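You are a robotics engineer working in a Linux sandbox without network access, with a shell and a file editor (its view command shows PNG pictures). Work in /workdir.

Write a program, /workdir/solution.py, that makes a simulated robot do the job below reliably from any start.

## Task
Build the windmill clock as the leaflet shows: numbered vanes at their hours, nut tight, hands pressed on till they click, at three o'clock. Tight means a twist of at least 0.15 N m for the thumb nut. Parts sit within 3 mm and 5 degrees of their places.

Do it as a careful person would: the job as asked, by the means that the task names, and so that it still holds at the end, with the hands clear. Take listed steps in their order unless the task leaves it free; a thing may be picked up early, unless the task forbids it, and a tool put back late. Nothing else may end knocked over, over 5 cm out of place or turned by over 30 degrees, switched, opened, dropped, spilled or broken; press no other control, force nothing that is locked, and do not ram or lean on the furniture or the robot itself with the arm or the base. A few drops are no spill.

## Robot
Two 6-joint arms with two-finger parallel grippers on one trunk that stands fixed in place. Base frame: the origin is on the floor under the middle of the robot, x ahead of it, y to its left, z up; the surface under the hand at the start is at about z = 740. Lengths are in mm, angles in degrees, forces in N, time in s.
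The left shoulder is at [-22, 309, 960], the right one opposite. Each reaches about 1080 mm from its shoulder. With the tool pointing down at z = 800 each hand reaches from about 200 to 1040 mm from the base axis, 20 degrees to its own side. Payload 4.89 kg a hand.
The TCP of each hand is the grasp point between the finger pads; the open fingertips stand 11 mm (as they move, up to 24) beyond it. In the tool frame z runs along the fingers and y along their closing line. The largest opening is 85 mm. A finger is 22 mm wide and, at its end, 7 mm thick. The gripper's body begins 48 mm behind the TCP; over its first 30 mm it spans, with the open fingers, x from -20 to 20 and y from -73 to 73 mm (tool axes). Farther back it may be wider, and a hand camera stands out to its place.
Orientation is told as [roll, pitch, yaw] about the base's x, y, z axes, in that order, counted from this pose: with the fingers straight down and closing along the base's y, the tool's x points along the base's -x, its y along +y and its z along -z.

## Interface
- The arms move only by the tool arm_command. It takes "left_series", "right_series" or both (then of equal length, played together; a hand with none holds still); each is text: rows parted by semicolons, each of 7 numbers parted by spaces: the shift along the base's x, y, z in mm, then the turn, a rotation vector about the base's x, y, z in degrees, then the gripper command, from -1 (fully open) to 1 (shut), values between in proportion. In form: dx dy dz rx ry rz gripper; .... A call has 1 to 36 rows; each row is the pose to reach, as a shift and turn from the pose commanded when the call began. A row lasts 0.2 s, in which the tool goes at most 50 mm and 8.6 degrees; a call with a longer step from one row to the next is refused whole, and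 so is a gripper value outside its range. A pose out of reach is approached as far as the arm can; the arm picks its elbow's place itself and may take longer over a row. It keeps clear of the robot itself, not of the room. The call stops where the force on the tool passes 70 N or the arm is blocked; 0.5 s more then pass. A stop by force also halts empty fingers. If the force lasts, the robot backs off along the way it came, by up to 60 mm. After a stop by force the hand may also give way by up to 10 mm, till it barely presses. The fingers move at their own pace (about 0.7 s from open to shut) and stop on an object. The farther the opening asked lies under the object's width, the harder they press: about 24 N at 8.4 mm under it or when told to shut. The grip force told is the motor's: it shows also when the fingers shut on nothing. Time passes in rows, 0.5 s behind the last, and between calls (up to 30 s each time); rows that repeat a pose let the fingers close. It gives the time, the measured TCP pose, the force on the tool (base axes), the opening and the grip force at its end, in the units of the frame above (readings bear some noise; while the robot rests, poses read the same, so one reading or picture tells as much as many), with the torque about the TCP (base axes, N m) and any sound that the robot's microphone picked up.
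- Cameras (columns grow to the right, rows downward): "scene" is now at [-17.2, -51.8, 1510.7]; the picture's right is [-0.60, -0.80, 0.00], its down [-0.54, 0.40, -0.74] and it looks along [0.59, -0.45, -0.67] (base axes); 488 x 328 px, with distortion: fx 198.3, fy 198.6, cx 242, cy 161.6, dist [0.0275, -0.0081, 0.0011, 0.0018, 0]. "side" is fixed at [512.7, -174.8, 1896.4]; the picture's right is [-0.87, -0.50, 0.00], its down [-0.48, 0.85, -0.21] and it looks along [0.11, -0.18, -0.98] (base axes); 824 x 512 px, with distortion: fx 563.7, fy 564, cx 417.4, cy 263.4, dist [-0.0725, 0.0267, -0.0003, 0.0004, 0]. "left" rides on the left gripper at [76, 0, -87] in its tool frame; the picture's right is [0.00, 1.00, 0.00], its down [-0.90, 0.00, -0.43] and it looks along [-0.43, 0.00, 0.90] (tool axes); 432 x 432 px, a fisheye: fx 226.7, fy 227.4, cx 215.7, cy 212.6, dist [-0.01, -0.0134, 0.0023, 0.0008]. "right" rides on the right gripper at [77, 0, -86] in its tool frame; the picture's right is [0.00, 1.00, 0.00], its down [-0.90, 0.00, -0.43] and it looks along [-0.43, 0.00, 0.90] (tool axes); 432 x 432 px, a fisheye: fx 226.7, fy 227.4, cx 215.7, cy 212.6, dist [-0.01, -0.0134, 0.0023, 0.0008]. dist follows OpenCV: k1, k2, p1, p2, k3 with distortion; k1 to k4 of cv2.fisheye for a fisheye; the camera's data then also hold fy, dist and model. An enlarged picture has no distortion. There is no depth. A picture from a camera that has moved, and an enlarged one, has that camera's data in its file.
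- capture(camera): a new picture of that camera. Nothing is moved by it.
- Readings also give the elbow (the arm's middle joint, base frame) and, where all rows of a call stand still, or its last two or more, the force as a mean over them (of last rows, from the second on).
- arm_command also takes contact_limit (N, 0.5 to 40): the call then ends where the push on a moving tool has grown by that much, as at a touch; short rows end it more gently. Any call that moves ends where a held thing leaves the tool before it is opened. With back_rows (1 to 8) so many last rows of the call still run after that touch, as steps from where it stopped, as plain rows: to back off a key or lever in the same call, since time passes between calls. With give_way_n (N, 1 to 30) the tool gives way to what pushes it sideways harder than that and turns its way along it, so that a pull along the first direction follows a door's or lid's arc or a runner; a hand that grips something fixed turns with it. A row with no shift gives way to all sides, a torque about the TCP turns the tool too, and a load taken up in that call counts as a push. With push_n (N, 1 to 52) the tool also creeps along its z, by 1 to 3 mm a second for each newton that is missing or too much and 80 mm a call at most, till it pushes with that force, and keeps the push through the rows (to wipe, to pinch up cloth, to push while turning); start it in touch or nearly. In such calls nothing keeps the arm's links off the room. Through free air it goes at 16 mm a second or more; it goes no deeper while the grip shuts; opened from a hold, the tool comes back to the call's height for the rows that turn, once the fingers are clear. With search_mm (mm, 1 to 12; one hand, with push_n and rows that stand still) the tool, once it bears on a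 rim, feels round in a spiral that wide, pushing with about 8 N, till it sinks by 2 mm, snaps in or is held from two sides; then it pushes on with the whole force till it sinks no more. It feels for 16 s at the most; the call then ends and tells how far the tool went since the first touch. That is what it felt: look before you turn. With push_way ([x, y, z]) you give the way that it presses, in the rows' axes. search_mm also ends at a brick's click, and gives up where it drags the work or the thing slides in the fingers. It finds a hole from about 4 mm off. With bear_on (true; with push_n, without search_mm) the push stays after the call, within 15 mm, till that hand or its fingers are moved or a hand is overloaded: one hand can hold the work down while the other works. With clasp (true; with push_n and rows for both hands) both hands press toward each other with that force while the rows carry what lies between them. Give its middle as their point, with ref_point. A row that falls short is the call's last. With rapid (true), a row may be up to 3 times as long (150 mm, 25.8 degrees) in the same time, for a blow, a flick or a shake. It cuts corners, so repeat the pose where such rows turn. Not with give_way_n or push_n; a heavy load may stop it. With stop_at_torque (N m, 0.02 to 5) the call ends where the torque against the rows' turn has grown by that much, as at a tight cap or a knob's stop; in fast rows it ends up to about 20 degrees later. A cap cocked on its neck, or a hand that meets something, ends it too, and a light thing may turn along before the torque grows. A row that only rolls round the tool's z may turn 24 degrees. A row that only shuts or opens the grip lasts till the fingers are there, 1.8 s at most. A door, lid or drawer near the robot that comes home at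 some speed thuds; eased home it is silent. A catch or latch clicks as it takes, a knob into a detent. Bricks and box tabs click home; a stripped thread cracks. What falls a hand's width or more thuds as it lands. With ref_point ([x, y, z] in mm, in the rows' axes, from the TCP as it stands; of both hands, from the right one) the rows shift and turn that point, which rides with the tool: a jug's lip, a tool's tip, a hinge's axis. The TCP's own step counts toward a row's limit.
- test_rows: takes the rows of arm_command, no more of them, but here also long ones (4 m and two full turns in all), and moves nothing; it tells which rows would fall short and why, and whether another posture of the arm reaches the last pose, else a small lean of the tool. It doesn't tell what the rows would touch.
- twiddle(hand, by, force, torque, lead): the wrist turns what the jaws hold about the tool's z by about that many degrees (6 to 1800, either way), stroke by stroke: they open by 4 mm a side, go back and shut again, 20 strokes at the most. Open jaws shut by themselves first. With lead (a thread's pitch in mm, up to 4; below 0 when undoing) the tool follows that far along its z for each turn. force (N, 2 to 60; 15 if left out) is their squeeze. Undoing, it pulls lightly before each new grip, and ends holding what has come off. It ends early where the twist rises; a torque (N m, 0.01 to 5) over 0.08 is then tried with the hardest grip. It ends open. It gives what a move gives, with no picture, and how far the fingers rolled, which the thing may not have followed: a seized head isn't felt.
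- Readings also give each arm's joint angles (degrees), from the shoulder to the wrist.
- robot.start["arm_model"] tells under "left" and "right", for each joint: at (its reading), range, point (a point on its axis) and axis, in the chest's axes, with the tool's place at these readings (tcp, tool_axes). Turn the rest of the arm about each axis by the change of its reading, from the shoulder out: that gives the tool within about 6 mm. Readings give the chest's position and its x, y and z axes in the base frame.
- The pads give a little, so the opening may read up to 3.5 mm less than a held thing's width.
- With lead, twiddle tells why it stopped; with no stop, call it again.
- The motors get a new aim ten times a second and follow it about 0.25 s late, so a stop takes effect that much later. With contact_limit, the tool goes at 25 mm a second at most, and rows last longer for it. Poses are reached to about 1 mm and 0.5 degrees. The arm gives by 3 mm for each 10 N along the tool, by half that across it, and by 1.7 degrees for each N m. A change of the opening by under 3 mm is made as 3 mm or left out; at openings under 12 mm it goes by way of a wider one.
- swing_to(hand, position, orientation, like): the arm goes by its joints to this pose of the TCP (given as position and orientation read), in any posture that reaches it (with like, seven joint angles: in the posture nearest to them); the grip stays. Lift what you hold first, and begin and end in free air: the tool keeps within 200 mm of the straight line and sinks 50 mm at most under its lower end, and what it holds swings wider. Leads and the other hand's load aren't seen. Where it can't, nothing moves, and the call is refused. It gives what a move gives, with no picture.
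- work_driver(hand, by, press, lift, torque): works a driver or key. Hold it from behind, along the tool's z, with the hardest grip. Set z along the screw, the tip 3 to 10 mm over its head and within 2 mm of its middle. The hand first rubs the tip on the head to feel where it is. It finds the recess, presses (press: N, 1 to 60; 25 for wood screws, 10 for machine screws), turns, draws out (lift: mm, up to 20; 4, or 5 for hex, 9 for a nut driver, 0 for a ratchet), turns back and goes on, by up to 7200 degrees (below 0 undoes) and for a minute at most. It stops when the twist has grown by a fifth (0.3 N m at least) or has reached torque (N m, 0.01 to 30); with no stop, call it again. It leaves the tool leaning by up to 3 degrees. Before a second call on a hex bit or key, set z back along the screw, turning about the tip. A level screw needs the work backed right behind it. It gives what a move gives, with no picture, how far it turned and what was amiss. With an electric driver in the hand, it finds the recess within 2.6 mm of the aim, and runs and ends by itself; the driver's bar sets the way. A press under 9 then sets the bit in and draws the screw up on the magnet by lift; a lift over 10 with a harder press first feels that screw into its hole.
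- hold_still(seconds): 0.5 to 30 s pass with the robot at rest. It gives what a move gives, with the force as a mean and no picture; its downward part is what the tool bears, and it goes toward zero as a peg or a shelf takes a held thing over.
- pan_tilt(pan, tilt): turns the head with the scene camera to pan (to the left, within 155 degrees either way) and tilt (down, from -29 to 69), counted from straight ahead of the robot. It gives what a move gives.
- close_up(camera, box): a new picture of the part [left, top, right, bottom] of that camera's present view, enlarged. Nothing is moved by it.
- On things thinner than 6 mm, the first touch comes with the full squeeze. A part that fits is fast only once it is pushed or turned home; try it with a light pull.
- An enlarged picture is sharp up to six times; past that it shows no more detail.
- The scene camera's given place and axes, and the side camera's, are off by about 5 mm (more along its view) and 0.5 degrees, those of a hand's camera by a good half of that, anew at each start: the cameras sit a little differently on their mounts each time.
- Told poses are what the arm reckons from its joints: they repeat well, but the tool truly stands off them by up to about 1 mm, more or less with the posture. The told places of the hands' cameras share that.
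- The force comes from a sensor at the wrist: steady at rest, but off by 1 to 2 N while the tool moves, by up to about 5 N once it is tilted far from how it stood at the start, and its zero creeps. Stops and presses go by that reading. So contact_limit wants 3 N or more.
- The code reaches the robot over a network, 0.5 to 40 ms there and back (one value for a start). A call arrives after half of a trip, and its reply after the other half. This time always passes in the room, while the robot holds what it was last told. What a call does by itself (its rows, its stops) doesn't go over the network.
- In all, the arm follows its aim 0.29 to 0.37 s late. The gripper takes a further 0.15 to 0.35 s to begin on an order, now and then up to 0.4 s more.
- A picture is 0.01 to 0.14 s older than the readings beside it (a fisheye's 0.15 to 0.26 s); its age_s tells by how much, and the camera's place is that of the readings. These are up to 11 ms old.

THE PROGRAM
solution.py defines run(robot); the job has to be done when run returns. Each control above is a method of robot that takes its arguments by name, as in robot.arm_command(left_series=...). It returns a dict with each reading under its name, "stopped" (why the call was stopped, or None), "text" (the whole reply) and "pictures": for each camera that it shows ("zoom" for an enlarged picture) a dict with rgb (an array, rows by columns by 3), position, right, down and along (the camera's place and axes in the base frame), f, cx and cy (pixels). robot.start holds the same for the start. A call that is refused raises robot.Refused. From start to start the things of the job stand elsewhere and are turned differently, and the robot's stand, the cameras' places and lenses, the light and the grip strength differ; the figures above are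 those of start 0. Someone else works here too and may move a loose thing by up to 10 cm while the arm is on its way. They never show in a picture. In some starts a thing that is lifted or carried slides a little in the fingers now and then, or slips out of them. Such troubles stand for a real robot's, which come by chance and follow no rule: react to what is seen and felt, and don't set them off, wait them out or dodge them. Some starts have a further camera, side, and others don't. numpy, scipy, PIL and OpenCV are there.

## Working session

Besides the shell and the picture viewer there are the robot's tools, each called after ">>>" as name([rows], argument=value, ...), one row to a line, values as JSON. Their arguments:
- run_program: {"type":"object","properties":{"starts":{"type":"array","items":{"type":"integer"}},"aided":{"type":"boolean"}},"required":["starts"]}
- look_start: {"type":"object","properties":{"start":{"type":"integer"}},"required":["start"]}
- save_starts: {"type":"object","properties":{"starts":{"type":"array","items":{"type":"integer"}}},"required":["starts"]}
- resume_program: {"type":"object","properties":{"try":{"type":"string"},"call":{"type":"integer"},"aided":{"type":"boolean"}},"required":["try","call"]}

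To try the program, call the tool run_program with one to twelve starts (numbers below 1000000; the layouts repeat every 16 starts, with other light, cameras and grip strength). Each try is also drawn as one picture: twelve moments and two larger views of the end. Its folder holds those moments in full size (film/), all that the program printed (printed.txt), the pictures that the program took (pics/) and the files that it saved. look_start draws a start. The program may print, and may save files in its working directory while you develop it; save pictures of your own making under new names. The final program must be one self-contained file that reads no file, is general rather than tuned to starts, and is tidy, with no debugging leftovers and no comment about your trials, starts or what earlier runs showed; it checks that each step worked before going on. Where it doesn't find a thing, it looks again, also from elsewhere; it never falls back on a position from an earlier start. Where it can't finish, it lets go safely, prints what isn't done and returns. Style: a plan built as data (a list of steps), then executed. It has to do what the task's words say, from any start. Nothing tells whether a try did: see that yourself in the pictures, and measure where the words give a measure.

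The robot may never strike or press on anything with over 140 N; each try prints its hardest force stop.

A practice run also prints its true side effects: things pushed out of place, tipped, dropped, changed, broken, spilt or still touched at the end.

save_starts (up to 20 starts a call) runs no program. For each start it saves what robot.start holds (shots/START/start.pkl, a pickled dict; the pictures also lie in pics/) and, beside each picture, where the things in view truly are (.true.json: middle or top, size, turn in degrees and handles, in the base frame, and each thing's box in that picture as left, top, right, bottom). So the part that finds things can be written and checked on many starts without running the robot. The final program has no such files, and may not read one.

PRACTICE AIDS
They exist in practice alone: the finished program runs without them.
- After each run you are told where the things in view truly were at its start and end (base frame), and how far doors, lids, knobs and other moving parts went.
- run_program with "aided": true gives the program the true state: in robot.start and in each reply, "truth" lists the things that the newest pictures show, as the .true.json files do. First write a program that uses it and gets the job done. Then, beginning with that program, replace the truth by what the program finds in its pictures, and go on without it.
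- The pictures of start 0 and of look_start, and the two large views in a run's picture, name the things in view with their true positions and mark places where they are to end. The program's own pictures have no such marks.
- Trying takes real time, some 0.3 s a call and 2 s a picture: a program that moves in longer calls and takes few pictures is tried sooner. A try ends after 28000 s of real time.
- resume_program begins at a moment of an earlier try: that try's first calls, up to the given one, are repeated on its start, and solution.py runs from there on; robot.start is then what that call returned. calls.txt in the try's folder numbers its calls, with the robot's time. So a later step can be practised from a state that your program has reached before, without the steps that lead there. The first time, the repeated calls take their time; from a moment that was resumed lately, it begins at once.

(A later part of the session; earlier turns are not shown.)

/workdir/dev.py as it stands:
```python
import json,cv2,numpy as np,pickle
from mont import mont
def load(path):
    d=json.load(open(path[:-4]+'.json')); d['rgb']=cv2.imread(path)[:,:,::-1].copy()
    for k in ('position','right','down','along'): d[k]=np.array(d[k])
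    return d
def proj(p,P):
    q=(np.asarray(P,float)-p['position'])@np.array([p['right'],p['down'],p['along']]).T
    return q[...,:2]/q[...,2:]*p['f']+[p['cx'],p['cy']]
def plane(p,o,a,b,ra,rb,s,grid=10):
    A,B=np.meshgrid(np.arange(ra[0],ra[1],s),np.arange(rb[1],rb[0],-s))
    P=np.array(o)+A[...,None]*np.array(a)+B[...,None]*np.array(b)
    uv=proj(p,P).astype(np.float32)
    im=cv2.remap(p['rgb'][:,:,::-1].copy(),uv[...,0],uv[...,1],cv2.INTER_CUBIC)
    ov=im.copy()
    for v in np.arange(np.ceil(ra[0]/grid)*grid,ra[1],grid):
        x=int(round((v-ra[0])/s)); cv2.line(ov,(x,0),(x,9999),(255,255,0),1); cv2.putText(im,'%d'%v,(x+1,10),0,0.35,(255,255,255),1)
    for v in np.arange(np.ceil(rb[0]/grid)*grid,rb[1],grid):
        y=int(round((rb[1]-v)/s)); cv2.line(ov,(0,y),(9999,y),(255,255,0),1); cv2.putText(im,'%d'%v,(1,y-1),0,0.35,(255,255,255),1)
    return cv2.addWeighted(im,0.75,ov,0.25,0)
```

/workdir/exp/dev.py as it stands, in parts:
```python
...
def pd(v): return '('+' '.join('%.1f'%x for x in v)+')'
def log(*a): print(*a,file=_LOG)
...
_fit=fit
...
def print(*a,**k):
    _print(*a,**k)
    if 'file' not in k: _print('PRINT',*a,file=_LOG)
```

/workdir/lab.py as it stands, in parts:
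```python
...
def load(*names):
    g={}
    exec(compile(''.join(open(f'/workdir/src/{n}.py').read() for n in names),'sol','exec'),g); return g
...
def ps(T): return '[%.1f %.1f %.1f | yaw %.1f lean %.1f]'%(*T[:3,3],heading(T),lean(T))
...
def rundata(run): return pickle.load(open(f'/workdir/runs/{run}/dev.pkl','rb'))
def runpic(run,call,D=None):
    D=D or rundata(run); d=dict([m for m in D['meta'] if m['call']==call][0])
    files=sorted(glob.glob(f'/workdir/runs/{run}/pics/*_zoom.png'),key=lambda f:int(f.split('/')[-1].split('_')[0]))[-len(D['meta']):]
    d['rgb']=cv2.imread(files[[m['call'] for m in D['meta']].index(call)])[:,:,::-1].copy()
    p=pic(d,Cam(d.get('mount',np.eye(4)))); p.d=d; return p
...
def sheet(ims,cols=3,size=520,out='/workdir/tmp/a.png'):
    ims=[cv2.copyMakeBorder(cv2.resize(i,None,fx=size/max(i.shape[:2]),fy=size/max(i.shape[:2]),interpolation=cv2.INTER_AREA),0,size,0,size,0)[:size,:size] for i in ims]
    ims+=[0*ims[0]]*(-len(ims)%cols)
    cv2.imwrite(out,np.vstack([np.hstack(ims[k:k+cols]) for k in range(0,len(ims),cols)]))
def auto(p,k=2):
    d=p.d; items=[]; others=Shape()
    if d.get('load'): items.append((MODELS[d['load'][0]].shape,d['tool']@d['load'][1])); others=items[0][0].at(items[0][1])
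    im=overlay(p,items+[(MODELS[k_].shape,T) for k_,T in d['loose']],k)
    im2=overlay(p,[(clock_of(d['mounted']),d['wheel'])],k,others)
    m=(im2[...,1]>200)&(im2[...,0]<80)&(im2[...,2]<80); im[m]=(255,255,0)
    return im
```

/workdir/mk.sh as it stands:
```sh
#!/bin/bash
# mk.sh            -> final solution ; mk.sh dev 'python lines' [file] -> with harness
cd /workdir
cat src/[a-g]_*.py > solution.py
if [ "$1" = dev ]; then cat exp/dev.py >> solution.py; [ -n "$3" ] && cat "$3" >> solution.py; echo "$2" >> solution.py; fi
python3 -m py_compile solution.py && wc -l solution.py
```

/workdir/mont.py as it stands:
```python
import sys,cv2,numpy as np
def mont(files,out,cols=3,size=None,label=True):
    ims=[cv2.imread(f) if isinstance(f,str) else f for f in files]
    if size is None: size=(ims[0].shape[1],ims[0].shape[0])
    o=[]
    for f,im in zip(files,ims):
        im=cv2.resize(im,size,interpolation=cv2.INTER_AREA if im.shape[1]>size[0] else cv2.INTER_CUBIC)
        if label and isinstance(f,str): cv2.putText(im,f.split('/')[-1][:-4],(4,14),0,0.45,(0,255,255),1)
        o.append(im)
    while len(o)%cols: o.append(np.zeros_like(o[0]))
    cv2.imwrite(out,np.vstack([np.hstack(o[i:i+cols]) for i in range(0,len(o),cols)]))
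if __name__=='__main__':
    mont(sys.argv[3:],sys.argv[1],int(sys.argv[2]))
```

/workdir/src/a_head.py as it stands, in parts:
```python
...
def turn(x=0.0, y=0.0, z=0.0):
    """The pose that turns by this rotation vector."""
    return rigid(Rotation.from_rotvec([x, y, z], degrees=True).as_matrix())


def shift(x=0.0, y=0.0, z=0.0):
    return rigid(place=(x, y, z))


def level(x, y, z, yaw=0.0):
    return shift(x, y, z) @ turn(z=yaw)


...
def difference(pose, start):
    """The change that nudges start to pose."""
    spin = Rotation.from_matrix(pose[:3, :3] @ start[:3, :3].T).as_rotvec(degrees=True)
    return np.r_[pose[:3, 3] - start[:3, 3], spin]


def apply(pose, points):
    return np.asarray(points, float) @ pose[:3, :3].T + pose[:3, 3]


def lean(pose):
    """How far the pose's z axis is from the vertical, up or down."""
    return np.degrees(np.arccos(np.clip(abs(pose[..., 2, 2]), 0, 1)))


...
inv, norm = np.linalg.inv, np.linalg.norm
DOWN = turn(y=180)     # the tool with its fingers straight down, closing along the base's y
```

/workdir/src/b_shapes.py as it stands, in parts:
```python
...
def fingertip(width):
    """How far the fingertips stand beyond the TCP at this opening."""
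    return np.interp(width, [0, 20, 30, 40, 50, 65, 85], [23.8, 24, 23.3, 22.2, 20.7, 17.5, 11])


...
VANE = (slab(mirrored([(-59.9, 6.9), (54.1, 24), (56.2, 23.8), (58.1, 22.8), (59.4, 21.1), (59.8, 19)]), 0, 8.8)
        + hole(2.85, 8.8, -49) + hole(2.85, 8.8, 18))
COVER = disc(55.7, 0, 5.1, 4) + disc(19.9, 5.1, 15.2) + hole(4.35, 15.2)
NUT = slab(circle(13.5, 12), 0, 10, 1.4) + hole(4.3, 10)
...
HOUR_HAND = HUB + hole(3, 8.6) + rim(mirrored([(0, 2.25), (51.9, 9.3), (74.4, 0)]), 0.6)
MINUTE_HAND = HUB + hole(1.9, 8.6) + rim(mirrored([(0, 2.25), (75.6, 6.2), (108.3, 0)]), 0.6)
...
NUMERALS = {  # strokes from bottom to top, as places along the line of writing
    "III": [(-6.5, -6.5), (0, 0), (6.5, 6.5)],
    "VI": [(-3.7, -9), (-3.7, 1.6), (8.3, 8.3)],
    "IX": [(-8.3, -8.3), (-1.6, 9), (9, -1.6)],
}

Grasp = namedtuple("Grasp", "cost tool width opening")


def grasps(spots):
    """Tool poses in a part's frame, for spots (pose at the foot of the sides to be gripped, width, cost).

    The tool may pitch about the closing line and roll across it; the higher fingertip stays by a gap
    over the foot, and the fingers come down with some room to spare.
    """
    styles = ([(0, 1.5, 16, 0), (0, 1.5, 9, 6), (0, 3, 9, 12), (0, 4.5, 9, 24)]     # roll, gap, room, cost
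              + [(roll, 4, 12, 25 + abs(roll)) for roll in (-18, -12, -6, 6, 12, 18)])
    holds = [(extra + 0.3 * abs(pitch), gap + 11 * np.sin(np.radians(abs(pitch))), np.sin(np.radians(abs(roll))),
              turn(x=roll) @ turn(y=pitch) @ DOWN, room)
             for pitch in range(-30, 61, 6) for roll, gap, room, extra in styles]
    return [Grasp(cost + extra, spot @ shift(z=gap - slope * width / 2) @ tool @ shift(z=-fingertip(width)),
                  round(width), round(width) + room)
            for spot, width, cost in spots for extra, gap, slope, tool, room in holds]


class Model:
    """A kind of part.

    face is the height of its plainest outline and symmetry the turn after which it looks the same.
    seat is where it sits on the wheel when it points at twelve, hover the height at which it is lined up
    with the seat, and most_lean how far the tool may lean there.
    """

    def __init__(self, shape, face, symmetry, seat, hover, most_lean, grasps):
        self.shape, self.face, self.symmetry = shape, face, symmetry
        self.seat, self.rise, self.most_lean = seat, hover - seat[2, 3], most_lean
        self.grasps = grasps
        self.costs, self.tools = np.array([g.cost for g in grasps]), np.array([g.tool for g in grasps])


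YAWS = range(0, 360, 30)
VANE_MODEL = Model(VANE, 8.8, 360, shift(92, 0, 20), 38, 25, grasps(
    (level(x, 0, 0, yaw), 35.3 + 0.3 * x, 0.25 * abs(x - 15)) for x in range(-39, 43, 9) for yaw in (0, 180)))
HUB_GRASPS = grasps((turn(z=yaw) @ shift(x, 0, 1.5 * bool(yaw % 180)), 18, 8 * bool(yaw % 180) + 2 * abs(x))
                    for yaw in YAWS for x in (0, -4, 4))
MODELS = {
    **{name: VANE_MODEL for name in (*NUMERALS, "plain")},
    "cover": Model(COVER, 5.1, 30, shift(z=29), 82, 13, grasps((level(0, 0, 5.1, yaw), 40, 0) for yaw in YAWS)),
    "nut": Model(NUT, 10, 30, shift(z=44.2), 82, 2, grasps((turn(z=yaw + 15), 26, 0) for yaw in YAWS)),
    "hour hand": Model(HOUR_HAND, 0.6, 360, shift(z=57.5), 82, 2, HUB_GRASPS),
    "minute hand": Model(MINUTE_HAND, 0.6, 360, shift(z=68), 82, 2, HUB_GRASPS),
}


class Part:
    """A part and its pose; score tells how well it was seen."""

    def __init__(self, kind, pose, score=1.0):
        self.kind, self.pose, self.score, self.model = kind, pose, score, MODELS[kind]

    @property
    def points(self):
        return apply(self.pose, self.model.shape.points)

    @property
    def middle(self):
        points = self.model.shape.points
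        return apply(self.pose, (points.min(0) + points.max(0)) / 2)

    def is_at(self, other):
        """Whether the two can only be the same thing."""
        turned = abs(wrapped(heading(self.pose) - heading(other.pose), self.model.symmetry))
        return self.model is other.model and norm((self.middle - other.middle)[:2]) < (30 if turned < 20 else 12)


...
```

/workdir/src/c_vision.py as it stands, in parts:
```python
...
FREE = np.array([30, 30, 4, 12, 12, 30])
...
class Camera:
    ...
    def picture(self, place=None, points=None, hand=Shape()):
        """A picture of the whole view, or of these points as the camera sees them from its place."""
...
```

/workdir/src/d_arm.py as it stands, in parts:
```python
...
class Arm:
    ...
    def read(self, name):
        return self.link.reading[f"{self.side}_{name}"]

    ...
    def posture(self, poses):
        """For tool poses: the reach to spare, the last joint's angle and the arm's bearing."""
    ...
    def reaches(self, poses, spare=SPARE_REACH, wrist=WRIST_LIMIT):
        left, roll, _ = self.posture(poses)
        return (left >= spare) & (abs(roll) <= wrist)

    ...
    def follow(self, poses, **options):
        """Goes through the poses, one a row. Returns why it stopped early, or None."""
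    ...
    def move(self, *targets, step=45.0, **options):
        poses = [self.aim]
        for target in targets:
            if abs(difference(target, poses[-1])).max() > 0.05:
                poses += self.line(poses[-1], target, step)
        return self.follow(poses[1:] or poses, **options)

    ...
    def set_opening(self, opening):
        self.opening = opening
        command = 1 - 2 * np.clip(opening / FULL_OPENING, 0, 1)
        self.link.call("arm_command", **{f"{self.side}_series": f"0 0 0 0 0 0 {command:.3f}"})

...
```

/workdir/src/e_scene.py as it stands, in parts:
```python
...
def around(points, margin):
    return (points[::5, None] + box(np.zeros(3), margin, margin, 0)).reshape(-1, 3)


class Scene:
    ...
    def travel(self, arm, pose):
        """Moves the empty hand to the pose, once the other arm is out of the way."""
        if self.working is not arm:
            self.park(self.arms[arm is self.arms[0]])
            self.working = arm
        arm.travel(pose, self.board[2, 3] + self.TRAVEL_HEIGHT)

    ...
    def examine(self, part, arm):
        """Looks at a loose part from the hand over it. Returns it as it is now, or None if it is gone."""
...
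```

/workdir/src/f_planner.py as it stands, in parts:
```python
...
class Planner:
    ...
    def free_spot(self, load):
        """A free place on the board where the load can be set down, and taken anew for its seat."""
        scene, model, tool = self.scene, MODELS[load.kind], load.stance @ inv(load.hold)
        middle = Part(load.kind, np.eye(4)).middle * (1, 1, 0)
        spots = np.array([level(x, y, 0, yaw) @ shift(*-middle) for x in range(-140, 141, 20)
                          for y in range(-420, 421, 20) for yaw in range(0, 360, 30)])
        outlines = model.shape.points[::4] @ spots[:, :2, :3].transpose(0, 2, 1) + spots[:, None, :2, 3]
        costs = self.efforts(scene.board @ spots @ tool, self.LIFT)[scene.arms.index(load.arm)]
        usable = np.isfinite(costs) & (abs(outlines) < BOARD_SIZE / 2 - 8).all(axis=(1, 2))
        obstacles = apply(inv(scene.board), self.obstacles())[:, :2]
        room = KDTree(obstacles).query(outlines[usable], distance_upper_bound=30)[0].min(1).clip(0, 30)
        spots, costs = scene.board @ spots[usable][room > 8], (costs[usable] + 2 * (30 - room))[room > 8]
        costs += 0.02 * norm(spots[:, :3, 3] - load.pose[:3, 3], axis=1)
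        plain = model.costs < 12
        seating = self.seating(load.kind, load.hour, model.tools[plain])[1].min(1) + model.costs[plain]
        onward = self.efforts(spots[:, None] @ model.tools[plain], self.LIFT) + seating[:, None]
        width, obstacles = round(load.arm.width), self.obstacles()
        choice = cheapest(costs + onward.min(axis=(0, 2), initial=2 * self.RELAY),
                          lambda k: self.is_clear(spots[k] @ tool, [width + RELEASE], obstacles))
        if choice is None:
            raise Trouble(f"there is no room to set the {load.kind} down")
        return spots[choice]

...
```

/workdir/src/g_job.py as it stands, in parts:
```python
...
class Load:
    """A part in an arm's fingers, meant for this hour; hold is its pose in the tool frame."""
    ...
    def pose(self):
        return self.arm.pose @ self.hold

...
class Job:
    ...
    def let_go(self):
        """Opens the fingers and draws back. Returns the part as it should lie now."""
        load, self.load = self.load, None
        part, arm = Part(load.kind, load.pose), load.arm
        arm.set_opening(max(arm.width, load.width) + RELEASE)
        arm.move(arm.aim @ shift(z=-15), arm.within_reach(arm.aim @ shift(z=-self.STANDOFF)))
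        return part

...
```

```bash
cd /workdir && grep -B8 "PRINT.*did not get hold" runs/018_start9/log.txt | grep -v "pic\|approach<take\|find_wheel" | cut -c1-230 | head -50; echo; grep -B8 "PRINT.*did not get hold" runs/018_start6/log.txt | grep -v "pic\|approach<take\|find_wheel" | cut -c1-230 | head -20
```

```text
  == examine ('plain', '[749.3 -180.1 749.0 | yaw 0.2 lean 0.0]', np.float64(0.84), '(-2.0 0.3 -0.5 0.0 0.0 0.2)') cpu 0.0
#102 t161/220 arm_ l take<bring  (749.7 -180.2 798.7) (0.0 -17.8 0.4) w 48.3 F (0.3 -0.2 0.4) Mz 0.01  
#103 t163/222 arm_ l take<bring {'contact_limit': 7} (757.2 -180.6 776.6) (0.0 -17.8 0.3) w 48.3 F (-0.3 0.1 0.5) Mz -0.01  
#104 t165/227 arm_ l set_opening<take  (756.9 -181.0 780.3) (-0.1 -17.9 0.4) w 33.6 F (-1.4 0.7 4.2) Mz -0.02  
#105 t168/231 arm_ l set_opening<take  (757.2 -181.0 780.1) (-0.3 -18.0 0.4) w 49.3 F (-0.3 -0.1 2.9) Mz -0.01  
#106 t169/232 arm_ l take<bring  (743.2 -180.1 818.8) (-0.3 -18.0 0.4) w 49.3 F (0.1 0.2 -0.5) Mz -0.02  
PRINT set vane (plain at 1): the fingers did not get hold of the plain
--
  == examine ('plain', '[909.4 382.1 749.0 | yaw 0.1 lean 0.0]', np.float64(0.89), '(-0.6 -1.2 -0.0 -0.0 0.0 -0.1)') cpu 0.0
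#174 t272/389 arm_ l take<bring  (909.9 382.0 798.9) (-0.1 -18.0 0.4) w 47.9 F (-0.2 -0.1 0.2) Mz 0.0  
#175 t274/391 arm_ l take<bring {'contact_limit': 7} (917.0 381.6 775.9) (-0.1 -18.0 0.4) w 47.9 F (-0.1 -0.2 -0.3) Mz 0.0  
#176 t276/395 arm_ l set_opening<take  (916.9 381.7 779.0) (-0.2 -18.3 0.4) w 34.6 F (-1.3 0.1 3.8) Mz -0.01  
#177 t277/400 arm_ l set_opening<take  (916.9 381.7 778.9) (-0.1 -18.2 0.4) w 48.6 F (-0.3 0.2 1.3) Mz -0.03  
#178 t278/401 arm_ l take<bring  (903.3 382.3 818.9) (-0.2 -18.2 0.4) w 48.6 F (0.3 0.0 -0.5) Mz -0.02  
PRINT set vane (plain at 7): the fingers did not get hold of the plain
--
  == examine ('plain', '[750.5 -311.7 749.0 | yaw -0.0 lean 0.0]', np.float64(0.84), '(-1.0 0.3 -0.5 -0.0 -0.0 -0.1)') cpu 0.0
#186 t293/416 arm_ r take<bring  (751.0 -312.3 799.1) (0.0 -17.9 -0.1) w 48.3 F (0.0 -1.3 0.5) Mz 0.06  
#187 t295/417 arm_ r take<bring {'contact_limit': 7} (758.3 -311.8 776.7) (0.0 -17.9 -0.1) w 48.3 F (0.0 -0.5 0.5) Mz 0.02  
#188 t296/420 arm_ r set_opening<take  (758.0 -311.6 779.3) (0.0 -18.0 -0.1) w 34.6 F (-1.0 -0.8 2.7) Mz 0.0  
#189 t298/425 arm_ r set_opening<take  (757.9 -311.8 779.1) (0.0 -17.9 -0.1) w 49.3 F (-1.0 -1.0 4.6) Mz 0.05  
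#190 t300/426 arm_ r take<bring  (744.1 -312.0 819.4) (0.0 -17.9 -0.2) w 49.3 F (0.4 -1.3 0.1) Mz 0.03  
PRINT set vane (plain at 7): the fingers did not get hold of the plain
--
  == examine ('plain', '[751.9 -313.1 749.0 | yaw -1.0 lean 0.0]', np.float64(0.87), '(1.4 -1.4 -0.0 0.0 0.0 -0.9)') cpu 0.0
#197 t310/439 arm_ r take<bring  (752.1 -313.3 799.1) (0.0 -18.2 -1.0) w 49.3 F (0.0 -1.3 0.9) Mz 0.06  
#198 t312/441 arm_ r take<bring {'contact_limit': 7} (759.5 -313.3 776.5) (0.0 -18.2 -1.0) w 49.3 F (0.4 -1.4 0.6) Mz 0.07  
#199 t314/446 arm_ r set_opening<take  (759.3 -313.4 779.3) (0.0 -18.3 -1.0) w 34.6 F (-1.2 -1.4 4.0) Mz 0.02  
#200 t316/450 arm_ r set_opening<take  (759.2 -313.5 779.3) (0.0 -18.2 -1.0) w 49.3 F (-0.3 -1.1 2.1) Mz 0.03  
#201 t318/451 arm_ r take<bring  (746.1 -313.3 819.2) (0.0 -18.2 -1.0) w 49.3 F (0.4 -1.7 0.1) Mz 0.04  
PRINT set vane (plain at 7): the fingers did not get hold of the plain
--
  == examine ('plain', '[911.0 381.8 749.0 | yaw 0.0 lean 0.0]', np.float64(0.88), '(1.6 -0.4 -0.0 0.0 0.0 -0.1)') cpu 0.0
#209 t332/468 arm_ l take<bring  (910.9 381.4 798.9) (-0.2 -17.9 0.1) w 48.6 F (-0.2 0.4 0.4) Mz -0.03  
#210 t334/470 arm_ l take<bring {'contact_limit': 7} (918.9 381.6 776.4) (-0.2 -17.9 0.1) w 48.6 F (0.3 -0.5 -0.1) Mz 0.02  
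#211 t336/476 arm_ l set_opening<take  (918.7 381.6 779.1) (-0.2 -18.2 0.1) w 34.6 F (-0.9 -0.2 3.9) Mz 0.0  
#212 t338/480 arm_ l set_opening<take  (918.2 381.6 778.4) (-0.1 -18.1 0.1) w 49.3 F (-0.2 0.0 1.5) Mz -0.03  
#213 t340/482 arm_ l take<bring  (905.1 382.2 818.9) (-0.1 -18.1 0.1) w 49.3 F (0.3 -0.2 -0.5) Mz 0.01  
PRINT set vane (plain at 7): the fingers did not get hold of the plain
--
  == examine ('plain', '[744.3 487.1 749.0 | yaw -37.5 lean 0.0]', np.float64(0.81), '(-0.0 0.2 0.0 0.0 -0.0 -0.0)') cpu 0.0
#223 t354/501 arm_ l take<bring  (744.4 486.7 799.1) (0.0 -17.9 -37.4) w 49.3 F (-0.3 0.3 -0.3) Mz -0.02  
#224 t356/503 arm_ l take<bring {'contact_limit': 7} (750.4 481.9 775.8) (0.0 -17.9 -37.4) w 49.3 F (0.1 0.5 0.0) Mz -0.04  
#225 t358/510 arm_ l set_opening<take  (749.9 482.8 779.2) (0.2 -18.1 -37.4) w 34.6 F (-1.3 0.4 3.4) Mz -0.06  
#226 t360/514 arm_ l set_opening<take  (749.6 483.2 779.2) (0.2 -18.0 -37.4) w 49.7 F (-0.6 0.1 1.0) Mz -0.03  
#227 t361/516 arm_ l take<bring  (739.3 490.5 818.9) (0.2 -18.0 -37.4) w 49.7 F (0.4 0.2 -0.6) Mz -0.06  
PRINT set vane (plain at 7): the fingers did not get hold of the plain
--
  == examine ('plain', '[912.2 381.7 749.0 | yaw 0.0 lean 0.0]', np.float64(0.87), '(1.2 -0.0 0.0 0.0 -0.0 0.0)') cpu 0.0
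#234 t372/530 arm_ l take<bring  (912.5 381.6 798.8) (0.1 -17.9 0.0) w 49.7 F (-0.3 -0.6 0.1) Mz 0.01  

  == examine ('plain', '[935.8 384.3 749.5 | yaw -1.4 lean 0.0]', np.float64(0.84), '(0.1 -0.2 0.0 0.0 -0.0 -1.2)') cpu 0.0
#224 t356/512 arm_ l take<bring  (936.4 384.7 800.2) (0.0 -18.1 -1.2) w 49.7 F (0.0 0.8 0.3) Mz -0.04  
#225 t358/513 arm_ l take<bring {'contact_limit': 7} (943.7 383.7 777.0) (0.0 -18.1 -1.2) w 49.7 F (0.7 0.1 0.5) Mz 0.0  
#226 t359/519 arm_ l set_opening<take  (943.6 383.6 784.0) (0.0 -18.3 -1.2) w 0.0 F (-1.8 0.3 7.1) Mz -0.05  
#227 t362/525 arm_ l set_opening<take  (943.9 383.4 783.5) (0.0 -18.2 -1.2) w 49.3 F (0.1 0.2 0.8) Mz -0.01  
#228 t363/526 arm_ l take<bring  (929.6 384.5 819.5) (0.0 -18.1 -1.2) w 49.3 F (-0.1 0.4 -0.4) Mz -0.04  
PRINT set vane (plain at 11): the fingers did not get hold of the plain
--
  == examine ('plain', '[937.5 384.7 749.5 | yaw -1.4 lean 0.0]', np.float64(0.88), '(1.7 0.4 -0.0 -0.0 0.0 0.0)') cpu 0.0
#235 t375/541 arm_ l take<bring  (938.2 384.6 799.8) (-0.1 -18.1 -1.4) w 49.3 F (0.1 0.5 0.3) Mz -0.05  
#236 t376/543 arm_ l take<bring {'contact_limit': 7} (945.3 384.8 776.7) (-0.1 -18.1 -1.4) w 49.3 F (-0.4 0.3 0.1) Mz -0.02  
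#237 t378/547 arm_ l set_opening<take  (945.3 384.8 784.2) (-0.1 -18.4 -1.4) w 0.0 F (-1.6 0.2 3.7) Mz 0.0  STOP stopped in row 1 (left hand): the held thing left the tool; the commanded pose is now the measured one
#238 t379/551 arm_ l set_opening<take  (945.3 384.5 783.7) (-0.1 -18.4 -1.4) w 48.6 F (0.1 0.2 0.9) Mz -0.04  
#239 t380/552 arm_ l take<bring  (931.4 385.4 826.5) (-0.1 -18.4 -1.4) w 48.6 F (0.3 -0.2 0.7) Mz -0.02  
PRINT set vane (plain at 11): the fingers did not get hold of the plain
--
  == examine ('plain', '[939.5 387.0 749.5 | yaw -1.3 lean 0.0]', np.float64(0.89), '(2.0 2.3 0.0 0.0 -0.0 0.1)') cpu 0.0
#246 t392/568 arm_ l take<bring  (940.1 387.3 799.6) (-0.1 -17.8 -1.4) w 48.6 F (-0.4 0.7 -0.1) Mz -0.05  
#247 t394/570 arm_ l take<bring {'contact_limit': 7} (948.2 386.8 776.9) (-0.1 -17.8 -1.4) w 48.6 F (-0.9 0.4 0.5) Mz -0.04  
#248 t396/577 arm_ l set_opening<take  (948.1 386.6 784.1) (0.0 -17.9 -1.4) w 0.0 F (-3.0 0.1 8.5) Mz -0.03  
```

```bash
cd /workdir && for r in 9 0 2 6; do echo $r; grep "== lower" runs/018_start$r/log.txt | awk '{printf "%s ",$3}'; echo; grep "fit measure_load" runs/018_start$r/log.txt | awk '{printf "%s ",$4}'; echo;  grep "fit line_up" runs/018_start$r/log.txt | awk '{printf "%s ",$4}'; echo; grep "fit is_seated" runs/018_start$r/log.txt | awk '{printf "%s ",$4}'; echo; done; grep -A22 -B3 "PRINT.*slipped" runs/018_start2/log.txt | cut -c1-250
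```

```text
9
0.1 -0.1 -0.1 0.1 -0.3 -0.3 0.0 
0.84 0.81 0.81 0.68 0.65 0.68 0.71 0.80 
0.48 0.65 0.66 0.62 0.64 0.62 0.64 0.76 
0.57 0.82 0.83 0.65 0.93 0.96 0.66 0.87 0.88 0.66 0.84 0.85 0.67 0.86 0.87 0.62 0.88 0.89 0.79 0.81 0.82 
0
-0.3 0.3 -0.2 0.0 0.3 0.2 -0.5 -0.5 -0.9 -0.5 
0.80 0.77 0.75 0.79 0.76 0.76 0.75 0.69 0.82 0.67 0.66 0.67 0.68 0.80 0.75 
0.63 0.52 0.59 0.58 0.64 0.64 0.73 0.65 0.74 0.66 0.65 0.64 0.65 0.59 0.59 
0.62 0.93 0.94 0.58 0.90 0.91 0.62 0.92 0.93 0.67 0.89 0.89 0.73 0.78 0.81 0.66 0.88 0.90 0.71 0.88 0.88 0.66 0.85 0.88 0.67 0.85 0.86 0.67 0.81 0.84 
2
-0.1 -1.0 -0.3 0.1 -0.2 -1.3 -0.7 0.3 0.1 -0.1 0.0 0.9 
0.81 0.66 0.83 0.77 0.80 0.78 0.79 0.75 0.80 0.81 0.82 0.17 0.63 
0.57 0.48 0.68 0.69 0.70 0.66 0.71 0.73 0.75 0.70 0.74 0.74 0.73 
0.62 0.94 0.95 0.63 0.93 0.94 0.70 0.94 0.94 0.70 0.88 0.91 0.72 0.88 0.89 0.70 0.89 0.90 0.78 0.90 0.91 0.75 0.84 0.85 0.76 0.92 0.93 0.81 0.83 0.84 0.72 0.93 0.94 0.72 0.54 0.66 
6
-0.1 0.0 -0.2 0.1 -0.0 -0.2 0.2 0.0 -0.2 0.0 
0.86 0.76 0.82 0.83 0.73 0.78 0.77 0.71 0.70 0.70 0.75 0.79 
0.57 0.53 0.67 0.66 0.68 0.70 0.71 0.66 0.70 0.72 0.72 0.71 
0.59 0.96 0.96 0.60 0.95 0.95 0.65 0.90 0.90 0.71 0.80 0.82 0.72 0.88 0.88 0.67 0.85 0.87 0.72 0.89 0.89 0.75 0.82 0.82 0.73 0.90 0.91 0.75 0.82 0.82 
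#87 t135/192 arm_ l take<bring {'contact_limit': 7} (714.6 382.7 773.0) (-0.2 -0.1 -0.1) w 55.9 F (-0.2 0.2 0.2) Mz 0.01  
#88 t137/198 arm_ l set_opening<take  (714.6 382.7 773.0) (-0.2 -0.1 -0.2) w 39.6 F (-0.1 0.2 0.4) Mz 0.0  
#89 t139/201 arm_ l carry<bring  (755.5 241.2 809.0) (-0.2 -0.3 52.8) w 0.0 F (-0.3 0.1 -0.3) Mz 0.0  STOP stopped in row 9 (left hand): the held thing left the tool; the commanded pose is now the measured one
PRINT set vane (IX at 9): the IX slipped or met something on its way
#90 t141/202 arm_ l set_opening<let_go  (755.6 241.0 809.1) (-0.3 -0.2 52.9) w 48.8 F (-0.2 0.3 -0.1) Mz -0.01  
#91 t142/203 arm_ l let_go<free_hand  (755.3 240.9 853.9) (-0.3 -0.2 52.9) w 48.8 F (-0.1 -0.1 -0.4) Mz -0.01  
#92 t144/205 arm_ l view<find_wheel  (805.7 61.3 959.0) (0.1 0.2 52.9) w 48.8 F (-0.3 -0.3 -0.2) Mz 0.01  
#94 pic left find_wheel<recover
  == find_wheel [785.2 34.5 749.1 | yaw -0.2 lean 0.0] cpu 1.1
#95 t148/211 arm_ l view<survey  (753.7 229.3 1157.7) (0.1 -0.1 -0.3) w 48.8 F (-0.6 -0.5 0.0) Mz -0.02  
#97 pic left survey<find
#98 pic left survey<find
#99 pic left survey<find
#100 pic left survey<find
     fit survey 834 0.82 [784.3 34.3 749.1 | yaw -0.0 lean 0.0] (-0.0 -0.2 -0.0 -0.0 0.0 0.0)
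  == survey ((np.float64(-37.293279506505996), np.float64(194.72401577704073), 0), [('plain', '[699.9 447.6 749.1 | yaw 179.9 lean 0.0]', np.float64(0.96)), ('plain', '[859.5 381.5 749.1 | yaw -0.1 lean 0.0]', np.float64(0.96)), ('plain', '[700.3 -31
  == choose (('IX', 9), '[731.2 283.2 749.1 | yaw 32.1 lean 0.0]', 'left', '[50.5 -0.0 28.2 | yaw -0.0 lean 24.0]', 37.95, 48, 57, np.True_) cpu 0.6
#101 t165/236 arm_ l approach<take  (789.6 319.8 818.0) (-0.1 -24.3 -147.8) w 56.8 F (-0.8 1.4 -0.2) Mz 0.11  
#103 pic left examine<approach
  == examine ('IX', '[730.7 282.6 757.6 | yaw 32.1 lean 0.2]', np.float64(0.87), '(-0.5 -0.5 8.5 -0.1 0.1 0.1)') cpu 2.1
  == choose (('IX', 9), '[730.7 282.6 757.6 | yaw 32.1 lean 0.2]', 'left', '[24.0 0.0 23.3 | yaw 180.0 lean 0.0]', 2.25, 42, 58, np.True_) cpu 0.0
#104 t173/246 arm_ l approach<take  (759.0 300.6 873.7) (-3.3 3.9 -5.5) w 56.8 F (-0.1 0.6 -0.1) Mz 0.0  
#105 t175/248 arm_ l approach<take  (750.9 295.4 825.9) (0.1 0.0 32.1) w 56.8 F (0.0 -0.1 0.6) Mz 0.01  
#107 pic left examine<approach
  == examine ('IX', '[730.9 282.5 757.7 | yaw 32.1 lean 0.2]', np.float64(0.92), '(0.2 -0.1 0.1 0.2 -0.0 -0.0)') cpu 0.3
#108 t178/252 arm_ l take<bring  (751.4 295.4 805.5) (0.1 0.0 32.1) w 56.8 F (0.0 -0.1 0.5) Mz 0.01  
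```

```bash
cd /workdir && grep "^STEP" runs/018_start9/log.txt | head -4; cat > exp/x1.py <<'E'
def EXPERIMENT(job):
    S=job.scene; arm=S.arms[0]
    part=min(S.loose,key=lambda p:norm(p.middle[:2]-(750,-312)))
    for pitch,mode in [(18,'A'),(18,'B'),(18,'C'),(12,'A'),(24,'B'),(30,'A'),(30,'B'),(42,'A'),(42,'B')]:
        yaw,p=(0,-pitch) if pitch<=18 else (180,pitch)
        g=level(24,0,0,yaw)@shift(z=1.3+11*np.sin(np.radians(pitch)))@turn(y=p)@DOWN@shift(z=-fingertip(40))
        if not arm.reaches(part.pose@g):
            log('unreachable',pitch,arm.posture(part.pose@g)); 
            if pitch>30: continue
            g=level(24,0,0,0)@shift(z=1.3+11*np.sin(np.radians(pitch)))@turn(y=-pitch)@DOWN@shift(z=-fingertip(40))
        arm.opening=54; S.travel(arm,part.pose@g@shift(z=-45)); part=S.examine(part,arm); tool=part.pose@g
        arm.move(tool,step=8); z0=arm.pose[2,3]
        if mode=='A': arm.set_opening(0)
        if mode=='B': arm.opening=0; arm.follow([shift(z=-0.1*k)@tool for k in range(1,7)])
        if mode=='C': arm.set_opening(37)
        z1=arm.pose[2,3]; w=arm.width; F=arm.read('wrist_force'); gf=arm.read('grasp_force')
        job.load=Load(arm,'plain',1,inv(arm.pose)@part.pose); h0=job.load.hold
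        arm.move(shift(z=30)@tool)
        def meas():
            pics=[arm.picture(around(apply(job.load.pose,VANE.points),8))]
            m=_fit(VANE,arm.pose@h0,pics,FREE,5); return '%.2f %s'%(m.score,pd(difference(m.pose,arm.pose@h0)))
        a=meas(); w1=arm.width
        arm.move(shift(z=-4)@tool,step=3,contact_limit=9); arm.move(shift(z=30)@tool); b=meas()
        print(pitch,mode,'rise %.1f'%(z1-z0),'w',w,w1,arm.width,'F',F,gf,'|',a,'|',b)
        arm.move(shift(z=-1)@tool,step=3,contact_limit=4); job.let_go()
E
./mk.sh dev 'RESUME=("018_start9",54)' exp/x1.py
```

```text
STEP 0 look round call 0
STEP 1 set vane (III at 3) call 54
STEP 2 set vane (VI at 6) call 68
STEP 3 set vane (IX at 9) call 83
1438 solution.py
```

>>> resume_program(try="runs/018_start9", call=54)

```text
start 9: the program ran to its end; ended at 220 s after 106 calls; force stops 0; side effects: none; picture: runs/019_start9/film.png
truly, at the start (base frame, mm): plain vane middle [750.0, -180.0, 753.0], turned -90.0 degrees; plain vane middle [750.0, 250.0, 753.0], turned -90.0 degrees; number three vane middle [910.0, 316.0, 754.0], turned 90.0 degrees; plain vane middle [750.0, -312.0, 753.0], turned -90.0 degrees; plain vane middle [750.0, 316.0, 753.0], turned 90.0 degrees; number six vane middle [750.0, -246.0, 754.0], turned 90.0 degrees; plain vane middle [745.0, 487.0, 753.0], turned -128.0 degrees; plain vane middle [910.0, 250.0, 753.0], turned -90.0 degrees; number nine vane middle [750.0, 382.0, 754.0], turned -90.0 degrees; plain vane middle [910.0, 382.0, 753.0], turned -90.0 degrees; plain vane middle [952.0, 480.0, 753.0], turned 135.0 degrees; hub cover middle [949.0, -206.0, 757.0], turned -2.0 degrees; thumb nut middle [794.0, -380.0, 754.0], turned 117.0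 degrees; hour hand middle [914.0, -314.0, 754.0], turned 22.0 degrees; minute hand middle [851.0, -465.0, 750.0], turned 170.0 degrees; clock frame middle [852.0, 35.0, 787.0], turned -90.0 degrees
truly, at the end (base frame, mm): plain vane middle [750.0, -180.0, 753.0], turned -90.0 degrees; plain vane middle [750.0, 250.0, 753.0], turned -90.0 degrees; number three vane middle [910.0, 316.0, 754.0], turned 90.0 degrees; plain vane middle [760.0, -312.0, 753.0], turned -85.0 degrees; plain vane middle [750.0, 316.0, 753.0], turned 90.0 degrees; number six vane middle [750.0, -246.0, 754.0], turned 90.0 degrees; plain vane middle [745.0, 487.0, 753.0], turned -128.0 degrees; plain vane middle [910.0, 250.0, 753.0], turned -90.0 degrees; number nine vane middle [750.0, 382.0, 754.0], turned -90.0 degrees; plain vane middle [910.0, 382.0, 753.0], turned -90.0 degrees; plain vane middle [952.0, 480.0, 753.0], turned 135.0 degrees; hub cover middle [949.0, -206.0, 757.0], turned -2.0 degrees; thumb nut middle [794.0, -380.0, 754.0], turned 117.0 degrees; hour hand middle [914.0, -314.0, 754.0], turned 22.0 degrees; minute hand middle [851.0, -465.0, 750.0], turned 170.0 degrees; clock frame middle [852.0, 35.0, 787.0], turned -90.0 degrees
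18 A rise 2.8 w 38.8 0.0 0.0 F [-1.6, -1.0, 6.4] 23.4 | 0.66 (1.2 0.6 -9.4 1.4 -5.3 0.1) | 0.70 (4.9 1.4 -6.0 1.7 -6.6 0.1)
18 B rise 2.3 w 38.8 0.0 0.0 F [-0.9, -0.8, 5.9] 23.2 | 0.59 (2.5 0.8 -2.5 1.0 -6.8 0.6) | 0.62 (1.1 1.6 -8.6 1.6 -6.9 0.6)
18 C rise 1.3 w 40.2 36.8 36.8 F [-0.8, -1.3, 3.9] 17.1 | 0.61 (5.3 1.9 -8.9 -0.1 -4.1 1.8) | 0.58 (4.8 2.4 -7.8 -0.4 -3.5 2.4)
12 A rise 0.1 w 42.0 42.0 42.0 F [0.7, -0.9, 0.4] 23.9 | 0.80 (-0.5 0.6 -0.6 0.1 -0.3 0.3) | 0.80 (-0.3 0.3 -0.1 0.2 -0.0 0.3)
24 B rise 0.5 w 39.5 0.0 0.0 F [0.4, -1.1, 3.0] 23.9 | 0.52 (0.5 3.7 -1.9 -1.9 2.2 2.7) | 0.50 (0.6 3.6 -1.2 -1.1 1.7 2.1)
30 A rise 0.2 w 39.5 39.5 39.5 F [0.4, -1.3, 0.1] 24.0 | 0.73 (-1.2 -0.3 1.0 0.1 0.1 -0.2) | 0.74 (-1.1 -0.5 0.9 -0.1 0.2 -0.2)
30 B rise 0.0 w 38.8 38.8 38.8 F [0.2, -1.1, 0.0] 24.0 | 0.67 (0.5 0.6 -0.4 0.7 -0.1 0.6) | 0.71 (0.1 0.5 -0.2 0.6 0.1 0.6)
reached step 1 of 19 calls 160 t 220.1 real 305
```

```bash
cd /workdir && python3 - <<'E'
p='src/b_shapes.py'; s=open(p).read()
old=s[s.index('Grasp = namedtuple'):s.index('class Model:')]
new='''Grasp = namedtuple("Grasp", "cost tool width opening")
STYLES = ([(0, 1.5, 16, 0), (0, 1.5, 9, 6), (0, 3, 9, 12), (0, 4.5, 9, 24)]     # roll, gap, room, cost
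          + [(roll, 4, 12, 25 + abs(roll)) for roll in (-18, -12, -6, 6, 12, 18)])


@functools.lru_cache(None)
def tilted_tool(roll, pitch):
    return turn(x=roll) @ turn(y=pitch) @ DOWN


def grasps(foot, width, height, cost=0.0, touch=0.0, pitches=range(-30, 55, 6)):
    """Tool poses in a part's frame that grip two sides which rise from the foot, and meet them at x = touch.

    The tool may pitch about the closing line and roll across it. The higher fingertip stays by a gap
    over the foot, and the fingers come down with some room to spare.
    """
    found = []
    for pitch, (roll, gap, room, extra) in itertools.product(pitches, STYLES):
        sine = np.sin(np.radians(pitch))
        middle = gap + 11 * abs(sine)
        if middle - touch * sine < height - 2.5:
            tips = foot @ shift(z=middle - width / 2 * np.sin(np.radians(abs(roll)))) @ tilted_tool(roll, pitch)
            found.append(Grasp(cost + extra + 0.3 * abs(pitch), tips @ shift(z=-fingertip(width)),
                               round(width), round(width) + room))
    return found


def vane_grasps(x):
    """A vane tapers: it is held by the pads' corners at its wide end, or by their edges if these are steep."""
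    cost = 0.25 * abs(x - 15)
    return (grasps(level(x, 0, 0), 35.3 + 0.3 * x, 8.8, cost, 11)
            + grasps(level(x, 0, 0, 180), 35.3 + 0.3 * x, 8.8, cost, -11)
            + grasps(level(x, 0, 0, 180), 32.3 + 0.3 * x, 8.8, cost + 8, 11, range(36, 55, 6)))


def hub_grasps(yaw):
    """A hand is held by its hub; a finger may stand over its blade."""
    blade = 1.5 * bool(yaw % 180)
    return [grasp for x in (0, -4, 4)
            for grasp in grasps(turn(z=yaw) @ shift(x, 0, blade), 18, 9.3 - blade, 5 * blade + 2 * abs(x), -x)]


'''
s=s.replace(old,new)
s=s.replace('''        self.grasps = grasps
        self.costs, self.tools = np.array([g.cost for g in grasps]), np.array([g.tool for g in grasps])''','''        self.grasps = list(itertools.chain(*grasps))
        self.costs, self.tools = np.array([g.cost for g in self.grasps]), np.array([g.tool for g in self.grasps])''')
old=s[s.index('YAWS = '):s.index('class Part:')]
new='''YAWS = range(0, 360, 30)
VANE_MODEL = Model(VANE, 8.8, 360, shift(92, 0, 20), 38, 50, map(vane_grasps, range(-39, 43, 9)))
MODELS = {
    **{name: VANE_MODEL for name in (*NUMERALS, "plain")},
    "cover": Model(COVER, 5.1, 30, shift(z=29), 82, 19, (grasps(level(0, 0, 5.1, yaw), 40, 10) for yaw in YAWS)),
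    "nut": Model(NUT, 10, 30, shift(z=44.2), 82, 2, (grasps(turn(z=yaw + 15), 26, 10) for yaw in YAWS)),
    "hour hand": Model(HOUR_HAND, 0.6, 360, shift(z=57.5), 82, 2, map(hub_grasps, YAWS)),
    "minute hand": Model(MINUTE_HAND, 0.6, 360, shift(z=68), 82, 2, map(hub_grasps, YAWS)),
}


'''
s=s.replace(old,new)
open(p,'w').write(s)
p='src/f_planner.py'; s=open(p).read()
s=s.replace("plain = model.costs < 12","plain = abs(model.tools[:, 2, 1]) < 0.01")
open(p,'w').write(s)
E
cat > tmp/p2.py <<'E'
from lab import *
import types
print({k:len(m.grasps) for k,m in MODELS.items()})
L=pickle.load(open('tmp/layouts.pkl','rb'))
for n,run in ((0,'018_start0'),):
    D=rundata(run); st=D['states'][[k for k in D['states'] if D['states'][k]['index']==1][0]]
    L[n]=([(k,p) for k,p,s in st['loose']],st['wheel'],st['board'])
    print([(k,ps(inv(st['board'])@p),p[:3,2].round(2)) for k,p,s in st['loose'] if lean(p)>2])
for n,dx,dy,src in ((13,50,0,9),(14,50,-50,9)):
    parts,wheel,board=L[src]; T=shift(dx,dy)
    L[n]=([(k,T@p) for k,p in parts],T@wheel,T@board)
pickle.dump(L,open('tmp/layouts.pkl','wb'))
E
python3 < tmp/p2.py; python3 < tmp/p1.py | tr '|' '\n' | grep -v "p0 c[0-9] $\|p6 \|p0 c0$" | tr '\n' '|' | sed 's/|\([0-9]* \[\)/\n\1/g'
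```

```text
{'III': 2220, 'VI': 2220, 'IX': 2220, 'plain': 2220, 'cover': 936, 'nut': 936, 'hour hand': 1456, 'minute hand': 1456}
[('IX', '[-84.8 348.4 0.6 | yaw 0.1 lean 9.3]', array([-0.11, -0.12,  0.99])), ('III', '[74.0 280.8 2.6 | yaw -180.0 lean 2.0]', array([0.03, 0.02, 1.  ])), ('plain', '[64.9 461.1 2.3 | yaw 1.6 lean 16.8]', array([0.19, 0.21, 0.96]))]
1 [834.6 -14.3 748.7 | pla1:r x24 p12 c6 | pla11:l x15 p36 c19 | nut12:r x0 p0 c12 
10 [650.2 -459.6 749.9 | pla10:r x15 p24 c7 | pla11:r x-39 p12 c17 RELAY[-19.9 400.0 0.0 | yaw 0.0 lean 0.0] 2.5s r p0 True 
2 [785.2 35.2 749.4 | pla10:r x24 p12 c6 | pla11:l x-39 p18 c56 RELAY[100.0 400.0 0.0 | yaw -30.0 lean 0.0] 2.3s l p0 True | min12:r x-0 p0 c16
5 [834.3 34.2 749.4 | pla1:r x15 p36 c19 | pla11:l x24 p12 c6 | min12:r x0 p0 c8
6 [835.3 -14.5 749.9 | pla1:r x24 p12 c6 | pla11:l x15 p48 c34 | min12:r x0 p18 c13 RELAY[20.0 -429.5 0.0 | yaw 90.0 lean 0.0] 1.8s r p0 True
7 [835.9 -15.0 748.7 | pla1:r x24 p12 c6 | pla11:l x15 p36 c19 
9 [834.6 35.1 749.6 | pla1:r x15 p36 c19 
0 [651.0 -460.8 749.8 | pla11:r x-12 p40 c69 RELAY[20.0 380.0 0.0 | yaw 30.0 lean 0.0] 2.0s r p0 True 
13 [884.6 35.1 749.6 | yaw 0.1 lean 0.0] 7.8s III3:l x15 p0 c0 RELAY[-140.0 120.0 -0.0 | yaw 90.0 lean 0.0] 0.2s r p0 True | pla1:r x15 p48 c34 | pla2:l x15 p36 c19 | yaw 90.0 lean 0.0] 1.5s l p36 True | pla11:r x15 p0 c0 RELAY[-120.0 -320.0 -0.0 | yaw -60.0 lean 0.0] 0.8s l p36 True | cov12:r x0 p12 c4 | nut12:r x0 p0 c0 RELAY[-40.0 -420.0 -0.0 | yaw -150.0 lean 0.0] 1.1s r p0 False | hou3:r x0 p0 c0 RELAY[48.2 -363.7 -0.0 | yaw -150.0 lean 0.0] 1.8s r p0 False | min12:r x0 p0 c0 RELAY[22.9 -424.8 -0.0 | yaw 150.0 lean 0.0] 1.5s r p0 False
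14 [884.6 -14.9 749.6 | yaw 0.1 lean 0.0] 8.5s III3:l x15 p0 c0 RELAY[-100.0 160.0 0.0 | yaw 180.0 lean 0.0] 0.2s r p0 True | pla1:r x15 p36 c19 | pla2:l x15 p36 c19 | pla10:l x6 p0 c2 RELAY[-20.0 240.0 0.0 | yaw 60.0 lean 0.0] 1.4s r p36 True | yaw 60.0 lean 0.0] 1.5s l p36 True | cov12:r x0 p12 c4 | nut12:r x0 p0 c0 RELAY[-40.0 -420.0 0.0 | yaw -150.0 lean 0.0] 1.1s r p0 False | hou3:r x0 p0 c0 RELAY[48.2 -363.7 0.0 | yaw -150.0 lean 0.0] 1.9s r p0 False | min12:r x0 p0 c0 RELAY[22.9 -424.8 0.0 | yaw 150.0 lean 0.0] 1.6s r p0 False|
```

```bash
cd /workdir && sed -n '/STEP 13/,$p' runs/018_start2/log.txt | cut -c1-220; cat > tmp/v.py <<'E'
from lab import *
run='018_start2'; D=rundata(run)
cs=[m['call'] for m in D['meta']][-4:]
ims=[auto(runpic(run,c,D)) for c in cs]
run='018_start0'; D=rundata(run)
cs=[m['call'] for m in D['meta'] if m['tag'].startswith('examine')][-1:]+[m['call'] for m in D['meta'] if m['tag'].startswith('find_wheel')][-1:]
ims+=[auto(runpic(run,c,D)) for c in cs]
sheet(ims)
E
python3 < tmp/v.py; sed -n '/STEP 11/,$p' runs/018_start0/log.txt | cut -c1-220 | head
```

```text
STEP 13 set cover (cover at 12) call 246
  == choose (('cover', 12), '[844.3 -215.0 749.8 | yaw 8.5 lean 0.0]', 'right', '[0.0 0.0 28.8 | yaw 30.0 lean 0.0]', 0.0, 40, 56, np.True_) cpu 0.0
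#247 t398/592 arm_ l park<approach  (459.1 419.3 1029.4) (-0.3 -0.1 -0.2) w 49.2 F (-0.4 -0.3 -0.2) Mz -0.01  
#248 t403/597 arm_ r approach<take  (844.1 -214.6 823.3) (0.1 -0.4 -141.7) w 55.9 F (-0.6 0.0 0.9) Mz -0.03  
#250 pic right examine<approach
  == examine ('cover', '[844.0 -214.8 749.7 | yaw 6.6 lean 0.3]', np.float64(0.73), '(-0.3 0.2 -0.1 -0.3 0.0 -1.9)') cpu 0.3
#251 t405/600 arm_ r take<bring  (843.5 -214.8 802.2) (0.3 -0.2 -143.7) w 55.9 F (-0.4 -0.1 0.9) Mz -0.01  
#252 t407/602 arm_ r take<bring {'contact_limit': 7} (843.7 -214.6 778.4) (0.3 -0.2 -143.7) w 55.9 F (-0.8 0.0 1.0) Mz -0.02  
#253 t409/608 arm_ r set_opening<take  (843.7 -214.6 778.5) (0.3 -0.2 -143.7) w 38.0 F (-0.7 0.1 1.1) Mz -0.02  
#254 t412/615 arm_ r carry<bring  (784.2 35.2 859.4) (0.2 0.0 -120.8) w 38.0 F (-0.6 -0.3 0.6) Mz -0.01  
#256 pic right measure_load<line_up
     fit measure_load 292 0.17 [786.5 37.2 830.7 | yaw 20.0 lean 0.1] (1.7 2.0 0.0 0.0 -0.0 -9.5)
     fit line_up 4602 0.74 [784.7 34.4 749.1 | yaw -0.1 lean 0.0] (-0.6 -0.9 0.0 0.0 -0.0 -0.0)
#257 t414/619 arm_ r line_up<bring  (783.4 35.2 863.3) (0.2 0.0 -115.7) w 38.0 F (-0.4 -0.2 0.0) Mz -0.01  
#259 pic right measure_load<line_up
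     fit measure_load 292 0.63 [784.2 35.0 830.8 | yaw 31.0 lean 0.1] (0.0 -0.1 0.0 0.0 0.0 1.5)
     fit line_up 4602 0.73 [784.6 34.3 749.1 | yaw -0.1 lean 0.0] (-0.1 -0.1 0.0 -0.0 0.0 0.0)
#260 t420/635 arm_ r lower<settle {'contact_limit': 9} (784.1 35.1 811.4) (0.1 0.0 -117.0) w 38.0 F (-0.1 -0.3 5.3) Mz -0.04  
  == lower 0.9 cpu 0.0
#261 t422/640 arm_ r set_opening<let_go  (784.1 35.1 811.4) (0.2 0.0 -117.0) w 47.1 F (-0.5 0.1 1.3) Mz -0.03  
#262 t423/642 arm_ r let_go<release  (783.7 34.9 854.2) (0.2 0.0 -117.0) w 47.1 F (-0.1 0.3 0.5) Mz -0.02  
#264 pic right release<set_cover
     fit is_seated 4602 0.72 [785.0 34.2 749.1 | yaw -0.1 lean 0.0] (0.3 -0.1 0.0 -0.0 0.0 -0.0)
     fit is_seated 292 0.54 [784.8 34.4 778.1 | yaw -3.2 lean 0.0] (-0.2 0.2 0.0 0.0 0.0 -3.1)
     fit is_seated 292 0.66 [785.0 34.8 779.0 | yaw -5.1 lean 0.4] (-0.0 0.6 0.9 0.1 0.3 -5.0)
END 14 call 264
PRINT reached step 14 of 19 calls 264 t 424.3 real 644
STEP 11 set vane (plain at 11) call 203
  == choose (('plain', 11), '[1022.7 -181.4 752.0 | yaw -43.8 lean 16.8]', 'right', '[-25.6 -5.8 23.4 | yaw -12.7 lean 39.7]', 60.55, 32, 44, np.False_) cpu 0.0
#204 t332/479 arm_ r approach<take  (871.1 -291.0 874.7) (-8.9 -13.5 -17.6) w 44.0 F (-0.2 0.1 -0.3) Mz 0.01  
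#205 t337/483 arm_ r approach<take  (979.0 -152.1 874.4) (-6.5 35.1 126.2) w 44.0 F (0.2 0.5 0.1) Mz -0.03  
#206 t338/485 arm_ r approach<take  (984.7 -144.7 811.7) (-1.3 36.6 135.3) w 44.0 F (0.6 0.9 0.4) Mz -0.08  
#208 pic right examine<approach
  == examine ('plain', '[1026.8 -180.9 745.1 | yaw -44.7 lean 18.2]', np.float64(0.77), '(4.1 0.6 -6.9 -3.1 -1.7 -1.0)') cpu 0.3
PRINT set vane (plain at 11): no plain can be grasped where it lies
#209 t343/490 arm_ r view<find_wheel  (624.7 -436.1 959.6) (0.0 0.2 135.4) w 44.0 F (0.2 0.2 -0.4) Mz 0.01  
#211 pic right find_wheel<recover
```

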